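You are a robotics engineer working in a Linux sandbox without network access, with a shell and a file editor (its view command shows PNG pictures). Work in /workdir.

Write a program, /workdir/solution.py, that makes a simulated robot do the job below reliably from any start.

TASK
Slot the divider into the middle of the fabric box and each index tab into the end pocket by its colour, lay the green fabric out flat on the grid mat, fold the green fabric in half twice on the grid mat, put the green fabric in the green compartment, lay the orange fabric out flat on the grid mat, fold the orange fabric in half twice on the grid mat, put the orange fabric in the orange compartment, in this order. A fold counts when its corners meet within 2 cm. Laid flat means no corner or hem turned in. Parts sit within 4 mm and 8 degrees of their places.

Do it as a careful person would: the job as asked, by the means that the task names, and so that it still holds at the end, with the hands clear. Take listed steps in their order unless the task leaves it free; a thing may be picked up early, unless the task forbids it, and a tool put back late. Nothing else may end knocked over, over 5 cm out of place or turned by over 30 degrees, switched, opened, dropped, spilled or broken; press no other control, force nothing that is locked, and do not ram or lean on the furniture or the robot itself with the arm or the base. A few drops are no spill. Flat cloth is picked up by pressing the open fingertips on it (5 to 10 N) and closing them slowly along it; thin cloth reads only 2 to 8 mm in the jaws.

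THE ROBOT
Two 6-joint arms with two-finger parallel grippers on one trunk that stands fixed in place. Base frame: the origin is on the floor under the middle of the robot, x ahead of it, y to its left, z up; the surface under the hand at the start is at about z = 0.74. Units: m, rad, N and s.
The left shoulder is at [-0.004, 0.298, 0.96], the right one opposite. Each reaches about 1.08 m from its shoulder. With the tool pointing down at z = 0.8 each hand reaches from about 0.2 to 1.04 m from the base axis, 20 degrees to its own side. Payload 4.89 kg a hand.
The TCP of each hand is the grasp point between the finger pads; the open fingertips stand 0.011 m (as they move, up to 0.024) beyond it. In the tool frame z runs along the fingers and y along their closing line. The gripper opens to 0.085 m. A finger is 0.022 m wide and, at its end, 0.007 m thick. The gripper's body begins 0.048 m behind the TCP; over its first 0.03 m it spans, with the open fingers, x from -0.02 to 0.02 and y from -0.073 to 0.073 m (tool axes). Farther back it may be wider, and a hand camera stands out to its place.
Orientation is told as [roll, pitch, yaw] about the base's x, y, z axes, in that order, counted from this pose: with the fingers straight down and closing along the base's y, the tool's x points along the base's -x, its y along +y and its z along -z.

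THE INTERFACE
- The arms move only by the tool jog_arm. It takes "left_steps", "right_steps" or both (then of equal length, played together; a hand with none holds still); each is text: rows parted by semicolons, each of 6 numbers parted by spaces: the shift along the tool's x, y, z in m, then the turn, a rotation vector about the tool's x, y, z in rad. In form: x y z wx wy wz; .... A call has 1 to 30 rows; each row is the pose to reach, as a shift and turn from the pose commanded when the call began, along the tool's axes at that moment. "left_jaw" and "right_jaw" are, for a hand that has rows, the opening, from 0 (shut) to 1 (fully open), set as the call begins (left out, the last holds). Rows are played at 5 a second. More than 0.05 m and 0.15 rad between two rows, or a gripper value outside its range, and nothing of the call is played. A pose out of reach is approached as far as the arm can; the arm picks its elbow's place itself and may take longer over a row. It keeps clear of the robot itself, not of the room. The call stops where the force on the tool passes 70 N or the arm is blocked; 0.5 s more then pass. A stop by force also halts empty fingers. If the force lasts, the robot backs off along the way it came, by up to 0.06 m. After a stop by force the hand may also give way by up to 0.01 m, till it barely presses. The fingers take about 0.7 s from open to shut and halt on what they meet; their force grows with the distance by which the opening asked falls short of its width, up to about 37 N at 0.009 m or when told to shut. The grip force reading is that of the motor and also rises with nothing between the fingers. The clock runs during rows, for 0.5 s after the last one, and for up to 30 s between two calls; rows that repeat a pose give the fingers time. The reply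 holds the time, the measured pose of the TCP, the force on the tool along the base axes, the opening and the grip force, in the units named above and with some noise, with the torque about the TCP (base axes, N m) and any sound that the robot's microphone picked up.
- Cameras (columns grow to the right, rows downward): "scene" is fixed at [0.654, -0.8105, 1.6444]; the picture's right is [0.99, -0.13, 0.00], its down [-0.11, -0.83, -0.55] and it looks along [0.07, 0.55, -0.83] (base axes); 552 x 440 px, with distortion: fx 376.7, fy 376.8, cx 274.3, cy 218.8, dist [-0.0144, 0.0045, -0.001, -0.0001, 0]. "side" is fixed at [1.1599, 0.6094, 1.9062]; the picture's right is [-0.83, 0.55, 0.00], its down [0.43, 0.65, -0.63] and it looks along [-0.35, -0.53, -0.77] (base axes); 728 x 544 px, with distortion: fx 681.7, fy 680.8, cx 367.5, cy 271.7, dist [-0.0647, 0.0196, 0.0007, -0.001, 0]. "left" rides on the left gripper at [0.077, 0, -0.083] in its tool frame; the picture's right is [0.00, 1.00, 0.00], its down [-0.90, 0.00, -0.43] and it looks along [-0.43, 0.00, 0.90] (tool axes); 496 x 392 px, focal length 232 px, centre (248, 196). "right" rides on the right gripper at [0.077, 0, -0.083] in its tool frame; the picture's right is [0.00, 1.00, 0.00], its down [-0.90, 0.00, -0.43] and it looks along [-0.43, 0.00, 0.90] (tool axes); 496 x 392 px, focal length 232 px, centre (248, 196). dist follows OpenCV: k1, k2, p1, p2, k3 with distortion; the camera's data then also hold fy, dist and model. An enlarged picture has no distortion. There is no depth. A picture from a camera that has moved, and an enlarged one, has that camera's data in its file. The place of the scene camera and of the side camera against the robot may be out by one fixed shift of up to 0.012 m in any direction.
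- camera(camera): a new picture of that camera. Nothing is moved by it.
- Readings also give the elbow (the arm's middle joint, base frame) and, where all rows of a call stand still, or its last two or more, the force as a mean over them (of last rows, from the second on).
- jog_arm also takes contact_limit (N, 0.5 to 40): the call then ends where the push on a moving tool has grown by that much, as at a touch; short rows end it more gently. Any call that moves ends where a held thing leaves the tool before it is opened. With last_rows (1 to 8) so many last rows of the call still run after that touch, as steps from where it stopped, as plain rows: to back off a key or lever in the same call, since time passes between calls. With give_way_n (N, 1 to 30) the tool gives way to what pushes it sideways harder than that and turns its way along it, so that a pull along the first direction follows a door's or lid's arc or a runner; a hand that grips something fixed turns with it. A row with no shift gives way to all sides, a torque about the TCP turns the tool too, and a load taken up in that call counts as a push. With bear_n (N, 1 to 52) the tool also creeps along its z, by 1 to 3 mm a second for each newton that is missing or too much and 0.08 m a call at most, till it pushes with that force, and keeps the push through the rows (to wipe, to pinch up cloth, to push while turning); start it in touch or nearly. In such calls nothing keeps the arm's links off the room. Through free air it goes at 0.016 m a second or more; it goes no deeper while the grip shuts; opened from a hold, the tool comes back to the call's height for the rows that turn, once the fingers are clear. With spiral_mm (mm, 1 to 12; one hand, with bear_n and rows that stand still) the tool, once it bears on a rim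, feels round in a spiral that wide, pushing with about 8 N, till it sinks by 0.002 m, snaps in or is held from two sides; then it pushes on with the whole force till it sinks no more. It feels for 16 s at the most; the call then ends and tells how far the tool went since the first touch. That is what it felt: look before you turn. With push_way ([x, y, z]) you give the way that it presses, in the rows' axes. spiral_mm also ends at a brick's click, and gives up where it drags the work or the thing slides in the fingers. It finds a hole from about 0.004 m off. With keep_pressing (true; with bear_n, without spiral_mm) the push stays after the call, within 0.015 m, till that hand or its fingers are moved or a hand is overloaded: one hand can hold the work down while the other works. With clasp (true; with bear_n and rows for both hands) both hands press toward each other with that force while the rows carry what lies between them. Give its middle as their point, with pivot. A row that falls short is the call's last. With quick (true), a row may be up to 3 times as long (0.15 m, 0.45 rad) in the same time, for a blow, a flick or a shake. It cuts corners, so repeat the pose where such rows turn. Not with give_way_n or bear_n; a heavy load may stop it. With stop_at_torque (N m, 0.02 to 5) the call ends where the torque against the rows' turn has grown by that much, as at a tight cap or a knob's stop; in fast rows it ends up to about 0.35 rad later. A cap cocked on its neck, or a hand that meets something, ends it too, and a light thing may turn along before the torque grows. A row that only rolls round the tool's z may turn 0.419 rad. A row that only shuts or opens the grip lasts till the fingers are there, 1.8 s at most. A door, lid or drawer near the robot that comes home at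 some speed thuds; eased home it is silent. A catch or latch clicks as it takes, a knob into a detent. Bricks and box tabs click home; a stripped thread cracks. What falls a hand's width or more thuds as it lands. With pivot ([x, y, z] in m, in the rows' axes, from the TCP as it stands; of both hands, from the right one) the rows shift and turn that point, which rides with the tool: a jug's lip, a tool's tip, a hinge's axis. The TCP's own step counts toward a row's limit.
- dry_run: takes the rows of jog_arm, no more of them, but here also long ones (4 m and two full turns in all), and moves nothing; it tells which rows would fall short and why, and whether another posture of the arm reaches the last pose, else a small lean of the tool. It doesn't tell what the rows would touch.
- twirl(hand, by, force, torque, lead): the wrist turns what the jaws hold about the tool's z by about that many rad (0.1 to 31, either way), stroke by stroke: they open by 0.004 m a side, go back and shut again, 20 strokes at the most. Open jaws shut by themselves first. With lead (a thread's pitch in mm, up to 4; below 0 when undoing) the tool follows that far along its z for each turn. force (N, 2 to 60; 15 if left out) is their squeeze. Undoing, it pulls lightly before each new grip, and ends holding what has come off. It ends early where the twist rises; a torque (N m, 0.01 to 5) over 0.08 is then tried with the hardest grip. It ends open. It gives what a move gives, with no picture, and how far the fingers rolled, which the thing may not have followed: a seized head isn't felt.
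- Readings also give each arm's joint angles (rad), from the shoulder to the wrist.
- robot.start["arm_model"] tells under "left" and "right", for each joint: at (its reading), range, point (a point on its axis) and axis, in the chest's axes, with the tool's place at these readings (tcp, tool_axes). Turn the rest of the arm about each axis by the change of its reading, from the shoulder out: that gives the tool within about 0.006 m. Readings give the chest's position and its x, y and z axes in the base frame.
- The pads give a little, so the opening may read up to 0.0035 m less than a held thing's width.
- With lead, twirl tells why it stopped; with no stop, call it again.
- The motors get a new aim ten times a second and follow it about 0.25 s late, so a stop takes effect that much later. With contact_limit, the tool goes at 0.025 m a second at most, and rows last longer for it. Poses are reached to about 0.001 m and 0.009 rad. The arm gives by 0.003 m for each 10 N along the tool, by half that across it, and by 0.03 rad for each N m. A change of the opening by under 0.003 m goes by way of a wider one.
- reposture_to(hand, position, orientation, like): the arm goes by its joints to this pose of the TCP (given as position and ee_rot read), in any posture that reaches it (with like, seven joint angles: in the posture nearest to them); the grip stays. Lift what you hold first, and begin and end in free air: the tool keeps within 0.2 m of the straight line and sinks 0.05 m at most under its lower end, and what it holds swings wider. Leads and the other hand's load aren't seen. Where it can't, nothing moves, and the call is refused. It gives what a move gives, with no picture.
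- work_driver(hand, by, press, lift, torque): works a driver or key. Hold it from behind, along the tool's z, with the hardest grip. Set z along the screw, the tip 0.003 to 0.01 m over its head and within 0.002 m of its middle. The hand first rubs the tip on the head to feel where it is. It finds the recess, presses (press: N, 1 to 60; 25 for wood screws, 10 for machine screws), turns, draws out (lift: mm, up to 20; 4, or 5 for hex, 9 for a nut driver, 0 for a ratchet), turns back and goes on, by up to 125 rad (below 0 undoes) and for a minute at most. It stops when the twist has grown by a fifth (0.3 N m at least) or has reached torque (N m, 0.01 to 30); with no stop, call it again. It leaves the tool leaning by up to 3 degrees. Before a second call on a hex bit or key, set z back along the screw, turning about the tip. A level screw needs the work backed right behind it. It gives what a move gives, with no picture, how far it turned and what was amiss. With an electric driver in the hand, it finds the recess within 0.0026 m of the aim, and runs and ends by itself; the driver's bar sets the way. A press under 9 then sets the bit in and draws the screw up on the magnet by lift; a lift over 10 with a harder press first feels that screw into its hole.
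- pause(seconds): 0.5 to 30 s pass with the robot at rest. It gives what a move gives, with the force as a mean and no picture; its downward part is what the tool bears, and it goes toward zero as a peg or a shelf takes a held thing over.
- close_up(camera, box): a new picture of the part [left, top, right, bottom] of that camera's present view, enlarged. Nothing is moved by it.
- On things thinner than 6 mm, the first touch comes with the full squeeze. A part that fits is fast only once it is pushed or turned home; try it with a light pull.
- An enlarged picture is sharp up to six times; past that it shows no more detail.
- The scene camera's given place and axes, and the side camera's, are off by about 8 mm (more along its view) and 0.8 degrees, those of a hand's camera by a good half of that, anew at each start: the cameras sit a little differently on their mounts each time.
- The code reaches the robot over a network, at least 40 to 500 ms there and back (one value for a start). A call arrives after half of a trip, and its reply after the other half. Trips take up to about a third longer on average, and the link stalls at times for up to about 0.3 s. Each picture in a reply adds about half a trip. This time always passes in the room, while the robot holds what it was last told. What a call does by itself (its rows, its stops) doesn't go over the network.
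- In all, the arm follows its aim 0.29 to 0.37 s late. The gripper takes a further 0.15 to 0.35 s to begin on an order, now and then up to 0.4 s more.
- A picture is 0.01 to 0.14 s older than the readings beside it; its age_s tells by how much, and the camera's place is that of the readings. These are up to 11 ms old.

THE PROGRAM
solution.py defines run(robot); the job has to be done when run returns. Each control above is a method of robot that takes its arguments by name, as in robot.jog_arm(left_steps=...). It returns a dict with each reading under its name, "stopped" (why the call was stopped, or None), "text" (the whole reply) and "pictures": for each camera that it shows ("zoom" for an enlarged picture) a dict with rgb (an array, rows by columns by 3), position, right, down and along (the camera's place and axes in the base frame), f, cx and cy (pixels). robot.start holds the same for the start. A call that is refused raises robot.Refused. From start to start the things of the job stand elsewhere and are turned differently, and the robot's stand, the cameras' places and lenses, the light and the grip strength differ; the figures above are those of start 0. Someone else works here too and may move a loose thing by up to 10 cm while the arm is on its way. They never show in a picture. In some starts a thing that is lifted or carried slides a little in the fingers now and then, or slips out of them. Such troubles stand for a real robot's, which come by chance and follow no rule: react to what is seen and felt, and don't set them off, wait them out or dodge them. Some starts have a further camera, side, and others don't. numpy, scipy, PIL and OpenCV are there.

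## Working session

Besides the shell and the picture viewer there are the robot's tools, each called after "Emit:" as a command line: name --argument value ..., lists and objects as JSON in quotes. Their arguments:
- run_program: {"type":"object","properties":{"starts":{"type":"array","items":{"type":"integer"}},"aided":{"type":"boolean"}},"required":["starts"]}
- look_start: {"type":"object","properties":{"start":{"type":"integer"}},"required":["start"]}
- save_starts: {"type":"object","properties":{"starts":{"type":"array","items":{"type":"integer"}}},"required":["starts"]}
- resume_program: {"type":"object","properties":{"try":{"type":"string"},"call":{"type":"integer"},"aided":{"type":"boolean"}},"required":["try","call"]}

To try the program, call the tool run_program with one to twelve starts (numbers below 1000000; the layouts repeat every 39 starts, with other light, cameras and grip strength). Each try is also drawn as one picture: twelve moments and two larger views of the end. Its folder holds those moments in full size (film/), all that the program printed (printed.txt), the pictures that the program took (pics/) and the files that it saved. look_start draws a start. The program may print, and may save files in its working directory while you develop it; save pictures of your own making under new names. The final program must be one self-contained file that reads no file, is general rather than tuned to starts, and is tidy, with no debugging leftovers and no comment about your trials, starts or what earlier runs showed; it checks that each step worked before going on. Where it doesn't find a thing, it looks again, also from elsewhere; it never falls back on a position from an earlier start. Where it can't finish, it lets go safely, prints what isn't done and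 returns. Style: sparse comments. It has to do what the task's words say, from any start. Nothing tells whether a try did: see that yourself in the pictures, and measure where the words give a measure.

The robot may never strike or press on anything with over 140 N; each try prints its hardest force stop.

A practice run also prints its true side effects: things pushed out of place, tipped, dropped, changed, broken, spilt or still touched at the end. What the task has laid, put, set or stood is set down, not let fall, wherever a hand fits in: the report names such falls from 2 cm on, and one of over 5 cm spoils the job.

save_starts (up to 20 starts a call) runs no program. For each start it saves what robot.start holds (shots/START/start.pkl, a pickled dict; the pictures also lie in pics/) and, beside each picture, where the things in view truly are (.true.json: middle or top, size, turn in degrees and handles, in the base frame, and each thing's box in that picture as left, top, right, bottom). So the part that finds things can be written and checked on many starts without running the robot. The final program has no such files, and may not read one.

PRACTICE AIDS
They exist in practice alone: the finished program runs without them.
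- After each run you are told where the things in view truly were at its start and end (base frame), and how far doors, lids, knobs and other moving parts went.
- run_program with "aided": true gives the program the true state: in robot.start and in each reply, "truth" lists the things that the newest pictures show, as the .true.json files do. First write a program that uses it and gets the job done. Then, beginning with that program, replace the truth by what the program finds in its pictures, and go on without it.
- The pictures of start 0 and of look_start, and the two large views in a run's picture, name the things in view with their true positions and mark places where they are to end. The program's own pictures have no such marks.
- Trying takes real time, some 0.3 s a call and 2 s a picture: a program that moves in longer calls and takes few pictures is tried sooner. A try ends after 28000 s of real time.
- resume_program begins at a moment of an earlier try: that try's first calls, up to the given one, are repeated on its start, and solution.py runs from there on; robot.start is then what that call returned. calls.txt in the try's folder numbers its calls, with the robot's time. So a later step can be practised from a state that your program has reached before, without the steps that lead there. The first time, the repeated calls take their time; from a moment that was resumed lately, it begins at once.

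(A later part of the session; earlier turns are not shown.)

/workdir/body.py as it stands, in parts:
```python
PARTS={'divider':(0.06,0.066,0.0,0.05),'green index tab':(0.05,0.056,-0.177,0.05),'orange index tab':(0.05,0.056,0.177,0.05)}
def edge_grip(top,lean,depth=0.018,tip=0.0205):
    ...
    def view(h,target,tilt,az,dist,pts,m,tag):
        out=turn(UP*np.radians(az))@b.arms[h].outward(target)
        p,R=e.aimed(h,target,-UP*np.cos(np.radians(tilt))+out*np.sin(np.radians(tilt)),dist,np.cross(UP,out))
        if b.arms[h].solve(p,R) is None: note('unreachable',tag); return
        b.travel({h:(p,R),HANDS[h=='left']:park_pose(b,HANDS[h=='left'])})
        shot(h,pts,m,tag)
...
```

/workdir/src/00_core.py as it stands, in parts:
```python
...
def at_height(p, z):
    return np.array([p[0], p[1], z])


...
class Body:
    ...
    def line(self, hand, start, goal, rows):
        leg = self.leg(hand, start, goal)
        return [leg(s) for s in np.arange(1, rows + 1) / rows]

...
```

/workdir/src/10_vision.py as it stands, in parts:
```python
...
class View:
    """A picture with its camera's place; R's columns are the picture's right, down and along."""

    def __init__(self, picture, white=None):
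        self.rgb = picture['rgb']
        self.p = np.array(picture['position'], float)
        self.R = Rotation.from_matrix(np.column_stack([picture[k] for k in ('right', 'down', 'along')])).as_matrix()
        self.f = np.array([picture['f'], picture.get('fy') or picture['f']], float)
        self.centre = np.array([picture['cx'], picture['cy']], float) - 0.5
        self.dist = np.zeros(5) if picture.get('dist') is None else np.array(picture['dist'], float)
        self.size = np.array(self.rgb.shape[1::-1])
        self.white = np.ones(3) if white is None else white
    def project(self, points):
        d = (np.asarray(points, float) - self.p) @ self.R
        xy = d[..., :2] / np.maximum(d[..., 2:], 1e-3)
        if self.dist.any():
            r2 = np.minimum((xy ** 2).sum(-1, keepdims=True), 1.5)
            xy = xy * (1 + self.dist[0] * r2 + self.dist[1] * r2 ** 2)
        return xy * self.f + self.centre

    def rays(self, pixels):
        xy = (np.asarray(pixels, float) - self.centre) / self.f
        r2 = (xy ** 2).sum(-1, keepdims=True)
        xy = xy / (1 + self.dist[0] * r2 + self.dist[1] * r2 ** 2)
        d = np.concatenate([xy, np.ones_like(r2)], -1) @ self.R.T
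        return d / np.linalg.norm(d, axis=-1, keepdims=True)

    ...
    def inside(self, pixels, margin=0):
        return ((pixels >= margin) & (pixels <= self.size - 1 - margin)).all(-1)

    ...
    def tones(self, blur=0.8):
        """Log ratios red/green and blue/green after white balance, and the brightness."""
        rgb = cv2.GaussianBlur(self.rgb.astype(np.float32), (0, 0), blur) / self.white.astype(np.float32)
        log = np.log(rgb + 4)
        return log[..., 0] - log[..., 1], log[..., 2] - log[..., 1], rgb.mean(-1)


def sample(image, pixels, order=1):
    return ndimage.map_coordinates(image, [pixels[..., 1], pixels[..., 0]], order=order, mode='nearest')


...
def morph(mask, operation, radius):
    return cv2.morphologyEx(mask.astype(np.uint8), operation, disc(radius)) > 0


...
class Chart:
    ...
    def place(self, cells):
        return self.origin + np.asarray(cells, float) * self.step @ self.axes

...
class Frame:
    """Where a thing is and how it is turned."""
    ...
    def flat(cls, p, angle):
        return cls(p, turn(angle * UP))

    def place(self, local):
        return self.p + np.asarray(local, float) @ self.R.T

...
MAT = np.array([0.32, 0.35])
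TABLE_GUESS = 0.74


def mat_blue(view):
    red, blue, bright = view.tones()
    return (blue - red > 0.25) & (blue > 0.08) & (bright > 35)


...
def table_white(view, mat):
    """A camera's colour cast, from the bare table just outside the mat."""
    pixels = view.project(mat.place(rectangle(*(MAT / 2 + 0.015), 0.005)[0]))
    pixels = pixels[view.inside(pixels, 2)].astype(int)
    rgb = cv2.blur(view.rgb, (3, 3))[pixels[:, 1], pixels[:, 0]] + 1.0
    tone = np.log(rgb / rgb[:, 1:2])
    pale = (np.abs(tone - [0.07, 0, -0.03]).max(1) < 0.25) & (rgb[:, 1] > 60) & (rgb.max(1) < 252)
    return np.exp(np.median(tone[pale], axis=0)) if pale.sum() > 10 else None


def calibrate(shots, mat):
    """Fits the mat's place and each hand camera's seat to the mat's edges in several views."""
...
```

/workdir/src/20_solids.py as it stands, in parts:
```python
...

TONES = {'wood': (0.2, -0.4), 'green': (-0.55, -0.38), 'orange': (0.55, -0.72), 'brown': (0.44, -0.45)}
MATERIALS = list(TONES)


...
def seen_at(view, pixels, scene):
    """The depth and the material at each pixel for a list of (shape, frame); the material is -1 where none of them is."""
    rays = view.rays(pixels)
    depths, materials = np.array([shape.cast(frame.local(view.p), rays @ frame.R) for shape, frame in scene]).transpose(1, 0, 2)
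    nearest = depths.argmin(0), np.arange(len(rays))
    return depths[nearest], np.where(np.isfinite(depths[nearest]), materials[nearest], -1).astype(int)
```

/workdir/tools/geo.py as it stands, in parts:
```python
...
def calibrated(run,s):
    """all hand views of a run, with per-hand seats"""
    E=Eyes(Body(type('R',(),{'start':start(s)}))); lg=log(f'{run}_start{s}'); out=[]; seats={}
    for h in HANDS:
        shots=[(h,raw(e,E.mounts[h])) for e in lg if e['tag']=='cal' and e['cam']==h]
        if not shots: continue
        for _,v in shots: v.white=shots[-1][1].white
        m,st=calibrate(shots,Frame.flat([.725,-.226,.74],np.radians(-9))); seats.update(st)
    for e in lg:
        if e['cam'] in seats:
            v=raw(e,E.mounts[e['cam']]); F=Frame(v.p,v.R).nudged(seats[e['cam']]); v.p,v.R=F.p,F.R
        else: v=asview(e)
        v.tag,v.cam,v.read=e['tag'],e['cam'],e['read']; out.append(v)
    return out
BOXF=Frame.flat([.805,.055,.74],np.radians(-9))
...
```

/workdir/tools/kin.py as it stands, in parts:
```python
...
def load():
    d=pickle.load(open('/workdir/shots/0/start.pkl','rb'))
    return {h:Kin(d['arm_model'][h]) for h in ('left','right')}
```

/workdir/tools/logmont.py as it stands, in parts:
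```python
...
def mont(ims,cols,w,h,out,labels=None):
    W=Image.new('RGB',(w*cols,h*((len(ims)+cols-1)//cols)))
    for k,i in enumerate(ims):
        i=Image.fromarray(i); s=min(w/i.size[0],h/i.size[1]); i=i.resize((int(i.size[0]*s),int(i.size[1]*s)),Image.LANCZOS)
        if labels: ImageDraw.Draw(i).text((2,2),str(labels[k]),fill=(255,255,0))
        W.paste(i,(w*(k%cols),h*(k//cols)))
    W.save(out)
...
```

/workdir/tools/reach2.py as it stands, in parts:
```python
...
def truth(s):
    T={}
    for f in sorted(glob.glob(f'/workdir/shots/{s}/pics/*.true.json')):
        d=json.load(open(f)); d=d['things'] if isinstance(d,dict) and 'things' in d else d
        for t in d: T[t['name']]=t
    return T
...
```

```bash
cd /workdir; tail -c +29001 src/40_fabric.py; cat body_cloth19.py; cat tools/logmont.py; cat tools/fake.py tools/fakerun.py
```

```text
TIME_LIMIT=290
class Cell:
    def __init__(s,robot):
        s.body,s.eyes,s.mat=quick_setup(robot); s.chance=np.random.default_rng(START)
        d=thing(robot.start.get('truth'),'divider') or dict(centre=[.97,-.267,.779],yaw=-123.)
        s.rack=Frame.flat(at_height(d['centre'],.74),np.radians(d['yaw']))
    def park(s,h): return park_pose(s.body,h)
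    def free(s,p): return s.mat.local(p)[...,1]<0.19
    def find_heap(s,c): return np.array([.62,-.47,.74] if c=='green' else [.79,-.54,.74])
    def clear(s,p,R,opening=0.034):
        H=np.vstack([Arm.HAND,[[0,k*(opening/2+d),z,r] for k in(1,-1) for d,z,r in((.003,.005,.012),(.012,-.03,.018))]])
        c=s.mat.local(p+H[:,:3]@R.T); r=H[:,3]
        k=s.rack.local(p+H[:,:3]@R.T)
        if ((abs(k[:,0])<.092+r)&(abs(k[:,1]+.022)<.04+r)&(k[:,2]-r<.072)).any(): return False
        return not ((c[:,1]+r>0.188)&(c[:,2]-r<0.052)).any()
    def snapshot(s,tag):
        c=s.eyes.fixed[-1]; s.eyes.look(c,[s.body.pose(h)[0]+dz*UP for h in HANDS for dz in (0,-0.25) if s.body.width(h)<0.02],0.08,tag=tag)
def chain(robot):
    cell=Cell(robot); mat=cell.mat; U,V=mat.R[:,0],mat.R[:,1]
    global ASTRIDE,GATHER,ASIDE,OVER
    col='orange'; ASTRIDE=START%3==2; GATHER=[.034,.05,.05][START%3]; ASIDE=[0,0,.012][START%3]; OVER=[.068,.1][START%2]
    f=Fabric(cell,col)
    cloth=f.spread(f.survey(cell.find_heap(col)))
    packet=f.fold(cloth,-.07 if col=='green' else .06)
    floor=Frame.flat([.719,.069,.746] if col=='green' else [.891,.042,.746],np.radians(-9))
    f.stow(packet,floor)
    b,e=cell.body,cell.eyes
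    peek(b,e,'left',floor.p,-UP+0.35*b.arms['left'].outward(floor.p),0.33,0.11,'stowed')
    note('DONE')
def run(robot):
    try: chain(robot)
    except Exception: note(traceback.format_exc())
    savelog()
import sys,pickle,numpy as np
from PIL import Image, ImageDraw
def mont(ims,cols,w,h,out,labels=None):
    W=Image.new('RGB',(w*cols,h*((len(ims)+cols-1)//cols)))
    for k,i in enumerate(ims):
        i=Image.fromarray(i); s=min(w/i.size[0],h/i.size[1]); i=i.resize((int(i.size[0]*s),int(i.size[1]*s)),Image.LANCZOS)
        if labels: ImageDraw.Draw(i).text((2,2),str(labels[k]),fill=(255,255,0))
        W.paste(i,(w*(k%cols),h*(k//cols)))
    W.save(out)
if __name__=='__main__':
    out,cols,w,h,tags=sys.argv[1],int(sys.argv[2]),int(sys.argv[3]),int(sys.argv[4]),sys.argv[5].split(',')
    ims=[];L=[]
    for r in sys.argv[6:]:
        for k,e in enumerate(pickle.load(open(r+'/log.pkl','rb'))):
            if tags==['all'] or e['tag'] in tags: ims.append(e['pic']['rgb']);L.append('%s %d %s'%(r.split('start')[-1],k,e['tag']))
    mont(ims,cols,w,h,out,L)
"""Kinematics-only stand-in, to catch plain coding errors before a real try."""
from lib import *
class Fake:
    class Refused(Exception): pass
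    def __init__(s,n=0):
        s.start=start(n); s.r=dict(s.start); s._n=0; s.b=Body(s); s.mount=Eyes(s.b).mounts; s.scenes=[]; s.k=0; s.minroom=1
    def jog_arm(s,**k):
        s._n+=1; s.r=dict(s.r); n=0; s.b.now=s.r; allp={h:[s.b.pose(h)] for h in HANDS}
        for h in HANDS:
            if h+'_steps' not in k: continue
            rows=np.array([r.split() for r in k[h+'_steps'].split(';')],float); n=len(rows); assert n<=30
            s.b.now=s.r; p,R=s.b.pose(h); last=(p,R); lq=s.b.joints(h)
            for r in rows:
                P,Q=p+R@r[:3],R@turn(r[3:]); m=3 if k.get('quick') else 1
                assert norm(P-last[0])<=.05*m and norm(rotvec(last[1].T@Q))<=.15*m,(h,'step',norm(P-last[0]),norm(rotvec(last[1].T@Q)))
                q=s.b.arms[h].solve(P,Q,spare=0.0)
                if q is None: print('  UNREACHABLE',s._n,h,P)
                else:
                    if np.abs(q-lq)[:5].max()>.8: print('  JUMP',s._n,h,lq,q)
                    lq=q; pts=s.b.arms[h].forward(q)[2]
                    if pts[3:,2].min()<.87: print('  LOW WRIST',s._n,h,pts[3:].round(2).tolist())
                last=(P,Q); allp[h].append(last)
            s.r[h+'_position']=[round(float(x),5) for x in P]; s.r[h+'_ee_rot']=[round(float(x),5) for x in Rotation.from_matrix(Q@TOOL_DOWN).as_euler('xyz')]; s.r[h+'_joint angles']=list(np.insert(lq,2,0))
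            if h+'_jaw' in k:
                if k[h+'_jaw']>0 and s.r[h+'_gripper_width']<.003: s.pending=True
                s.r[h+'_gripper_width']=max(k[h+'_jaw']*.085,.002)
        rm=[s.b.room({h:allp[h][min(i,len(allp[h])-1)] for h in HANDS}) for i in range(0,n+1,2)]; rm=[x for x in rm if x>-1]
        if rm and min(rm)<0.015: print('  ROOM',s._n,round(min(rm),3))
        if getattr(s,'pending',0): s.k+=1; s.pending=False
        s.r['time']+=n/5+.8; return s.r
    def pause(s,seconds): s._n+=1; s.r['time']+=seconds+.5; return s.r
    def camera(s,camera): return s.close_up(camera,None)
    def close_up(s,camera,box):
        s._n+=1; pic=dict(s.start['pictures'][camera]); s.b.now=s.r
        if camera in HANDS:
            F=Frame(*s.b.pose(camera)).holding(s.mount[camera]); pic.update(position=F.p,right=F.R[:,0],down=F.R[:,1],along=F.R[:,2])
        v=View(pic); px=np.stack(np.meshgrid(np.arange(v.size[0]),np.arange(v.size[1])),-1); M=Frame.flat([.725,-.226,.74],np.radians(-9))
        l=M.local(v.on_plane(px,.74)); im=np.full(pic['rgb'].shape,150,np.uint8)
        im[(np.abs(l[...,0])<.16)&(np.abs(l[...,1])<.175)]=(70,105,150)
        if s.scenes and s._n>6:
            u,w,a,hu,hv,cut=s.scenes[min(s.k+(camera=='left' and s.r['right_gripper_width']<.003),len(s.scenes)-1)]; c=Frame.flat([u,w,0],a).local(l)
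            m=(np.abs(c[...,0])<hu)&(np.abs(c[...,1])<hv)&(c[...,0]+c[...,1]>-cut)
            im[m]=(70,120,70) if s.green else (170,95,55); im[m&((c[...,0]+hu)%.018>.009)&((c[...,0]+hu)%.018<.014)&(c[...,0]<hu-.008)]=150
        pic['rgb']=cv2.GaussianBlur(im,(0,0),.6); return dict(pictures={camera:pic})
import sys,os; sys.path.insert(0,'/workdir/tools')
from fake import *
os.makedirs('/tmp/fk',exist_ok=True); os.chdir('/tmp/fk')
for n in map(int,sys.argv[1:]):
    if os.path.exists('notes.txt'): os.remove('notes.txt')
    G={}; exec(compile(open('/workdir/solution.py').read(),'sol','exec'),G); G['START']=n
    f=Fake(n); f.green="col='green'" in open('/workdir/body.py').read()
    f.scenes=[(-.06,-.26,1,.05,.05,1) if f.green else (.1,-.33,-1.3,.05,.05,1),(-.03,-.02,.78 if n%4<2 else 2.36,.122,.122,0),(.05,.0,.15,.122,.122,1),(0,0,.15,.122,.122,1),(-.02,.0,.1,.061,.122,1),(-.07 if f.green else .06,.02,0,.061,.061,1)]
    G['run'](f); print(os.popen("grep -v -E 'pinched|pull' notes.txt | cut -c1-200").read())
```

```bash
cd /workdir/tools; cat cal2.py | head -20; cat reach2.py | head -30; cat > tones.py <<'E'
from geo import *
def truth(s):
    import json
    T={}
    for f in glob.glob(f'/workdir/shots/{s}/pics/*.true.json'):
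        d=json.load(open(f)); d=d if isinstance(d,list) else d.get('things',d.get('truth'))
        for t in d: T[t['name']]=t
    return T
def parts(s):
    T=truth(s); out={}
    for k,n in (('brown','divider'),('green','green index tab'),('orange','orange index tab')):
        t=T[n]; out[k]=Frame.flat(at_height(t['centre'],.746),np.radians(t['yaw']))
    return out
if __name__=='__main__':
  for s in (0,1,2,3,4,5,8,11):
    V=calibrated('020',s); P=parts(s); scene=[(BOX,BOXF),(DIVIDER,P['brown'])]+[(TABS[c],P[c]) for c in TABS]
    for tag in ('rack','box'):
      v=[v for v in V if v.tag==tag][0]
      px=np.stack(np.meshgrid(np.arange(0,v.size[0],2),np.arange(0,v.size[1],2)),-1); d,m=seen_at(v,px.reshape(-1,2),scene); m=m.reshape(px.shape[:2]); d=d.reshape(m.shape)
      z=(v.p+v.rays(px)*np.where(np.isfinite(d),d,0)[...,None])[...,2]
      r,b,br=(x[::2,::2] for x in v.tones()); line=''
      for i,k in enumerate(MATERIALS):
        M=morph((m==i)&((z>.765)|(tag=='box')),cv2.MORPH_ERODE,2)
        if M.sum()>50: line+=' %s r%s b%s l%s'%(k[:2],*[np.percentile(x[M],[5,50,95]).round(2) for x in (r,b)],np.percentile(br[M],[5,50,95]).round().astype(int))
      print(s,tag,line.replace('0.','.').replace('  ',' '))
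E
python3 tones.py
```

```text
from lib import *
def raw(e,mount):
    v=asview(e); F=v.tool.holding(mount); v.p,v.R=F.p,F.R; return v
def shots_of(run,s,tags=('cal',)):
    E=Eyes(Body(type('R',(),{'start':start(s)}))); lg=log(f'{run}_start{s}')
    return [(e['cam'],raw(e,E.mounts[e['cam']])) for e in lg if e['tag'] in tags]
def calib(shots,mat,free):
    points,tangents,normals=rectangle(*(MAT/2),0.008); hands=['left','right']
    given=[Frame(v.p,v.R) for _,v in shots]; f0=[v.f.copy() for _,v in shots]
    spread=np.r_[[.05,.05,free.get('z',1e-6)],.2,np.tile([.006]*3+[.012]*3,2),[free.get('size',1e-6)]*2,[free.get('f',1e-6)]*2,[free.get('bias',1e-6)]*2,[free.get('k',1e-6)]*2]
    def seat(x):
        for (h,v),F,f in zip(shots,given,f0):
            i=hands.index(h); m=F.nudged(x[4+6*i:10+6*i]); v.p,v.R=m.p,m.R; v.f=f*(1+x[18+i]); v.dist=np.array([x[22+i],0,0,0,0])
        return mat.nudged(np.r_[x[:3],0,0,x[3]])
    def pts(x): return points+normals*[x[16],x[17],0]
    def misses(x):
        pl=seat(x).place(pts(x)); return [((v.project(pl[k])-f)*a).sum(1)+x[20+hands.index(h)] for (h,v),(k,f,a) in zip(shots,edges)]
    x=np.zeros(len(spread)); tones=[(v.tones(),np.sqrt(v.rgb[...,0].astype(np.float32))) for _,v in shots]
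    for reach in(24,12,6,3,2):
        now,edges=seat(x),[]
from lib import *
import json
def truth(s):
    T={}
    for f in sorted(glob.glob(f'/workdir/shots/{s}/pics/*.true.json')):
        d=json.load(open(f)); d=d['things'] if isinstance(d,dict) and 'things' in d else d
        for t in d: T[t['name']]=t
    return T
if __name__=='__main__':
    T=truth(0)
    for k,t in T.items(): print(k,{a:b for a,b in t.items() if a not in('name','box')})
0 rack  wo r[.15 .16 .28] b[-.42 -.29 -.28] l[ 93 101 119] gr r[-.5 -.42 -.28] b[-.38 -.2 -.15] l[51 63 89] or r[.31 .36 .48] b[-.49 -.28 -.21] l[ 77 96 107] br r[.3 .35 .39] b[-.42 -.37 -.23] l[28 45 74]
0 box  wo r[.11 .19 .41] b[-.64 -.4 -.26] l[ 37 80 137] gr r[-.53 -.48 -.39] b[-.46 -.4 -.37] l[26 80 86] or r[.49 .51 .55] b[-.7 -.64 -.56] l[ 37 92 101] br r[-.01 .15 .43] b[-.52 -.05 .1 ] l[ 7 25 42]
1 rack  wo r[.15 .17 .29] b[-.47 -.31 -.29] l[ 82 90 112] gr r[-.54 -.46 -.19] b[-.43 -.41 -.36] l[45 70 73] br r[.3 .35 .4 ] b[-.43 -.37 -.27] l[36 50 62]
1 box  wo r[.12 .18 .34] b[-.65 -.42 -.26] l[ 35 79 135] gr r[-.52 -.47 -.38] b[-.48 -.42 -.4 ] l[23 74 82] or r[.49 .52 .56] b[-.77 -.71 -.63] l[33 85 94] br r[.01 .12 .52] b[-.66 -.01 .07] l[ 2 17 29]
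2 rack  wo r[.15 .17 .29] b[-.5 -.31 -.29] l[ 55 99 126] br r[.3 .34 .38] b[-.42 -.36 -.3 ] l[39 55 63]
2 box  wo r[.12 .19 .35] b[-.65 -.41 -.27] l[ 32 72 125] gr r[-.51 -.47 -.36] b[-.47 -.41 -.38] l[18 68 75] or r[.51 .53 .58] b[-.8 -.69 -.63] l[36 78 87] br r[.11 .44 .53] b[-.65 -.5  .06] l[ 6 22 34]
3 rack  wo r[.16 .18 .29] b[-.46 -.3 -.28] l[ 60 73 101] gr r[-.57 -.52 -.47] b[-.43 -.4 -.39] l[42 53 56] br r[.3 .37 .4 ] b[-.41 -.37 -.31] l[31 45 49]
3 box  wo r[.11 .18 .38] b[-.58 -.39 -.27] l[ 33 82 131] gr r[-.51 -.46 -.37] b[-.44 -.39 -.36] l[23 72 81] or r[.5 .52 .56] b[-.76 -.69 -.62] l[50 89 96] br r[.1 .42 .47] b[-.59 -.51 .07] l[12 36 50]
4 rack  wo r[.15 .16 .27] b[-.44 -.3 -.28] l[108 116 142] gr r[-.58 -.54 -.47] b[-.39 -.35 -.32] l[54 62 92] or r[.46 .49 .53] b[-.66 -.52 -.42] l[ 78 91 117] br r[.34 .4 .44] b[-.55 -.49 -.29] l[30 48 81]
4 box  wo r[.1 .18 .42] b[-.63 -.43 -.24] l[ 44 91 164] gr r[-.51 -.46 -.38] b[-.44 -.41 -.38] l[ 40 103 112] or r[.47 .5 .55] b[-.73 -.68 -.61] l[ 53 111 122] br r[.  .03 .21] b[-.13 .01 .04] l[ 5 28 33]
5 rack  wo r[.15 .17 .28] b[-.44 -.31 -.29] l[ 73 81 106] gr r[-.52 -.24 -.03] b[-.46 -.41 -.37] l[37 52 66] br r[.32 .36 .39] b[-.41 -.34 -.29] l[32 52 56]
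5 box  wo r[.11 .18 .35] b[-.64 -.41 -.26] l[ 38 84 143] gr r[-.51 -.46 -.4 ] b[-.47 -.41 -.39] l[30 81 91] or r[.5 .52 .55] b[-.76 -.7 -.63] l[ 41 94 104] br r[-.01 .12 .52] b[-.59 -.02 .07] l[ 2 22 71]
8 rack  wo r[.14 .16 .27] b[-.43 -.3 -.28] l[ 72 114 134] gr r[-.54 -.5 -.46] b[-.4 -.37 -.35] l[56 64 86] or r[.47 .49 .55] b[-.75 -.56 -.49] l[ 75 90 108] br r[.34 .39 .44] b[-.5 -.45 -.29] l[27 44 66]
8 box  wo r[.11 .18 .43] b[-.68 -.4 -.25] l[ 33 85 153] gr r[-.52 -.48 -.4 ] b[-.43 -.39 -.37] l[ 26 90 100] or r[.48 .51 .55] b[-.69 -.63 -.56] l[ 30 101 112] br r[-.02 .12 .48] b[-.53 .03 .15] l[ 2 22 40]
11 rack  wo r[.15 .17 .27] b[-.43 -.3 -.28] l[ 62 83 106] gr r[-.56 -.49 -.39] b[-.44 -.41 -.38] l[41 59 63] br r[.3 .35 .38] b[-.4 -.36 -.29] l[33 46 54]
11 box  wo r[.11 .18 .34] b[-.61 -.4 -.27] l[ 34 78 130] gr r[-.51 -.47 -.4 ] b[-.45 -.4 -.37] l[25 74 83] or r[.5 .52 .55] b[-.75 -.68 -.62] l[44 86 95] br r[.  .14 .48] b[-.58 -.  .13] l[ 3 21 37]
```

```bash
cd /workdir/tools; cat > t1.py <<'E'
from tones import *
ims=[]
for s in (0,1,2,4,5,8):
    V=calibrated('020',s)
    ims+= [v.rgb for v in V if v.tag=='rack'][:2]
mont(ims,4,480,380,'../view/a.png')
E
python3 t1.py
```

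```text
(no output)
```

View /workdir/view/a.png

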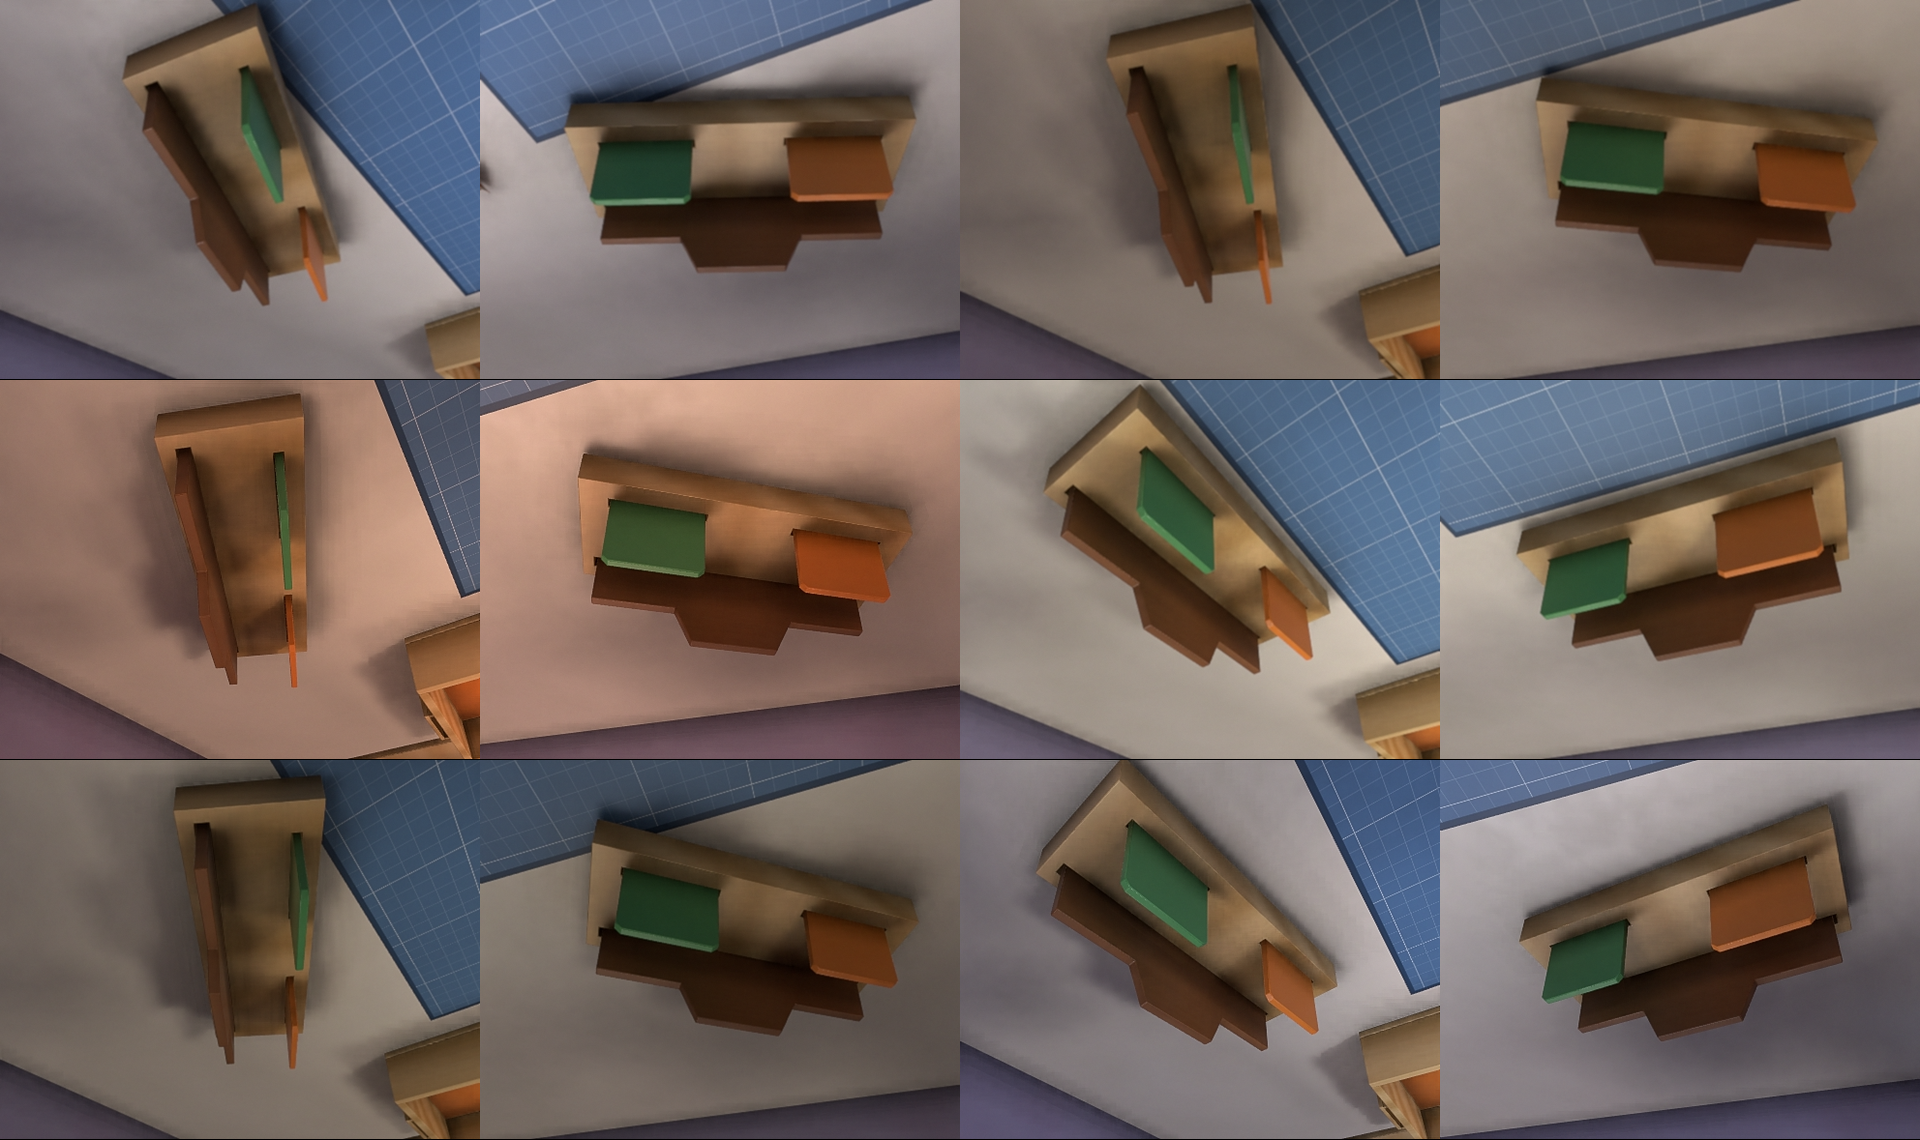

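```bash
cd /workdir/tools; cat > t1.py <<'E'
from tones import *
for s in (0,1,2,4,5,8):
    V=calibrated('020',s); o=[]
    for v in V:
        if v.cam!='right': continue
        px=v.project(MATF.place(np.c_[np.random.uniform(-.15,.15,(3000,2)),np.zeros(3000)])); px=px[v.inside(px)]
        m=sample(mat_blue(v),px,0)
        if m.sum()>50: o.append('%s %d/%d'%(v.tag[:3],np.median(sample(v.rgb[...,1],px[m],0)),v.rgb.mean()))
    print(s,*o)
E
python3 t1.py
```

```text
0 cal 92/85 cal 89/84 cal 93/89 cal 100/86 wid 95/85 rac 100/104 rac 113/102 rac 77/105 hov 106/82 hov 124/82 stu 116/75 aft 112/77 emp 64/95
1 cal 99/96 cal 103/100 cal 97/92 cal 104/93 wid 108/102 rac 85/92 rac 94/94 hov 79/83 hov 112/83 stu 108/78 aft 108/82 emp 68/96
2 cal 100/101 cal 106/106 cal 105/98 wid 97/95 rac 85/105 hov 94/76 hov 105/76 aft 113/85
4 cal 117/116 cal 108/106 cal 121/119 cal 125/115 wid 123/116 rac 117/117 rac 121/115 rac 93/119 pre 74/108 hov 118/108 hov 125/108 hel 136/118 emp 86/117
5 cal 81/83 cal 89/90 cal 90/88 cal 98/91 wid 90/89 rac 79/85 rac 75/78 hov 86/72 hov 97/74 stu 90/67 aft 89/71 emp 60/85
8 cal 128/117 cal 118/111 cal 136/129 cal 129/112 wid 111/100 rac 100/104 hov 143/93 stu 136/89 aft 137/93
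```

```bash
cd /workdir; python3 - <<'E'
s=open('src/10_vision.py').read()
s=s.replace('''"""A camera's colour cast, from the bare table just outside the mat."""''','''"""A camera's colour cast and exposure, from the bare table just outside the mat."""''')
s=s.replace("return np.exp(np.median(tone[pale], axis=0)) if pale.sum() > 10 else None","return np.exp(np.median(tone[pale], axis=0)) * np.median(rgb[pale, 1]) / WHITE if pale.sum() > 10 else None")
s=s.replace("TABLE_GUESS = 0.74\n","TABLE_GUESS = 0.74\nWHITE = 150\n")
s=s.replace("(rgb[:, 1] > 60)","(rgb[:, 1] > 45)")
open('src/10_vision.py','w').write(s)
s=open('src/20_solids.py').read()
s=s.replace("""TONES = {'wood': (0.2, -0.4), 'green': (-0.55, -0.38), 'orange': (0.55, -0.72), 'brown': (0.44, -0.45)}
MATERIALS = list(TONES)
""","""TONES = {'wood': [(0.16, -0.3, -0.2), (0.22, -0.45, -0.5), (0.32, -0.56, -1.0)],
         'green': [(-0.5, -0.35, -0.6), (-0.45, -0.4, -1.3)],
         'orange': [(0.49, -0.53, -0.35), (0.53, -0.71, -0.45), (0.56, -0.76, -1.0)],
         'brown': [(0.37, -0.38, -0.9), (0.43, -0.5, -1.3)]}
MATERIALS = list(TONES)


def likeness(view):
    \"\"\"For each material, a picture of how much each pixel looks like it.\"\"\"
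    if view.layers is None:
        red, blue, bright = view.tones()
        light = np.log((bright + 1) / WHITE)
        layers = [np.max([-((red - r) / 0.075) ** 2 - ((blue - b) / 0.12) ** 2 - ((light - l) / 0.45) ** 2 for r, b, l in tones], axis=0)
                  for tones in TONES.values()]
        layers[MATERIALS.index('green')] *= 0.4
        layers = np.exp(0.5 * np.array(layers))
        view.layers = layers / (layers.sum(0) + 0.03)
    return view.layers
""")
open('src/20_solids.py','w').write(s)
s=open('src/10_vision.py').read()
s=s.replace('''    """A picture with its camera's place; R's columns are the picture's right, down and along."""
''','''    """A picture with its camera's place; R's columns are the picture's right, down and along."""
    layers = None
''')
open('src/10_vision.py','w').write(s)
s=open('tools/geo.py').read()
s=s.replace("        m,st=calibrate(","        W[h]=table_white(shots[0][1],MATF)\n        m,st=calibrate(").replace("seats={}","seats={}; W={}").replace("v.p,v.R=F.p,F.R\n        else","v.p,v.R=F.p,F.R; v.white=W[e['cam']]\n        else")
open('tools/geo.py','w').write(s)
E
cd tools; cat > t1.py <<'E'
from tones import *
ims=[]
def lab(v):
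    L=likeness(v); C=np.array([[230,220,150],[0,255,0],[255,100,0],[150,0,200]]); return np.clip(np.einsum('kij,kc->ijc',L,C),0,255).astype(np.uint8)
for s,tags in ((0,'rack wide'),(2,'rack box'),(4,'hover held'),(5,'rack wide'),(8,'rack box'),(3,'pre seated')):
    V=calibrated('020',s)
    for t in tags.split():
        v=[v for v in V if v.tag==t][-1 if t in('held','hover','pre','seated') else 0]; ims+=[v.rgb,lab(v)]
mont(ims,6,330,260,'../view/a.png')
E
python3 t1.py
```

```text
(no output)
```

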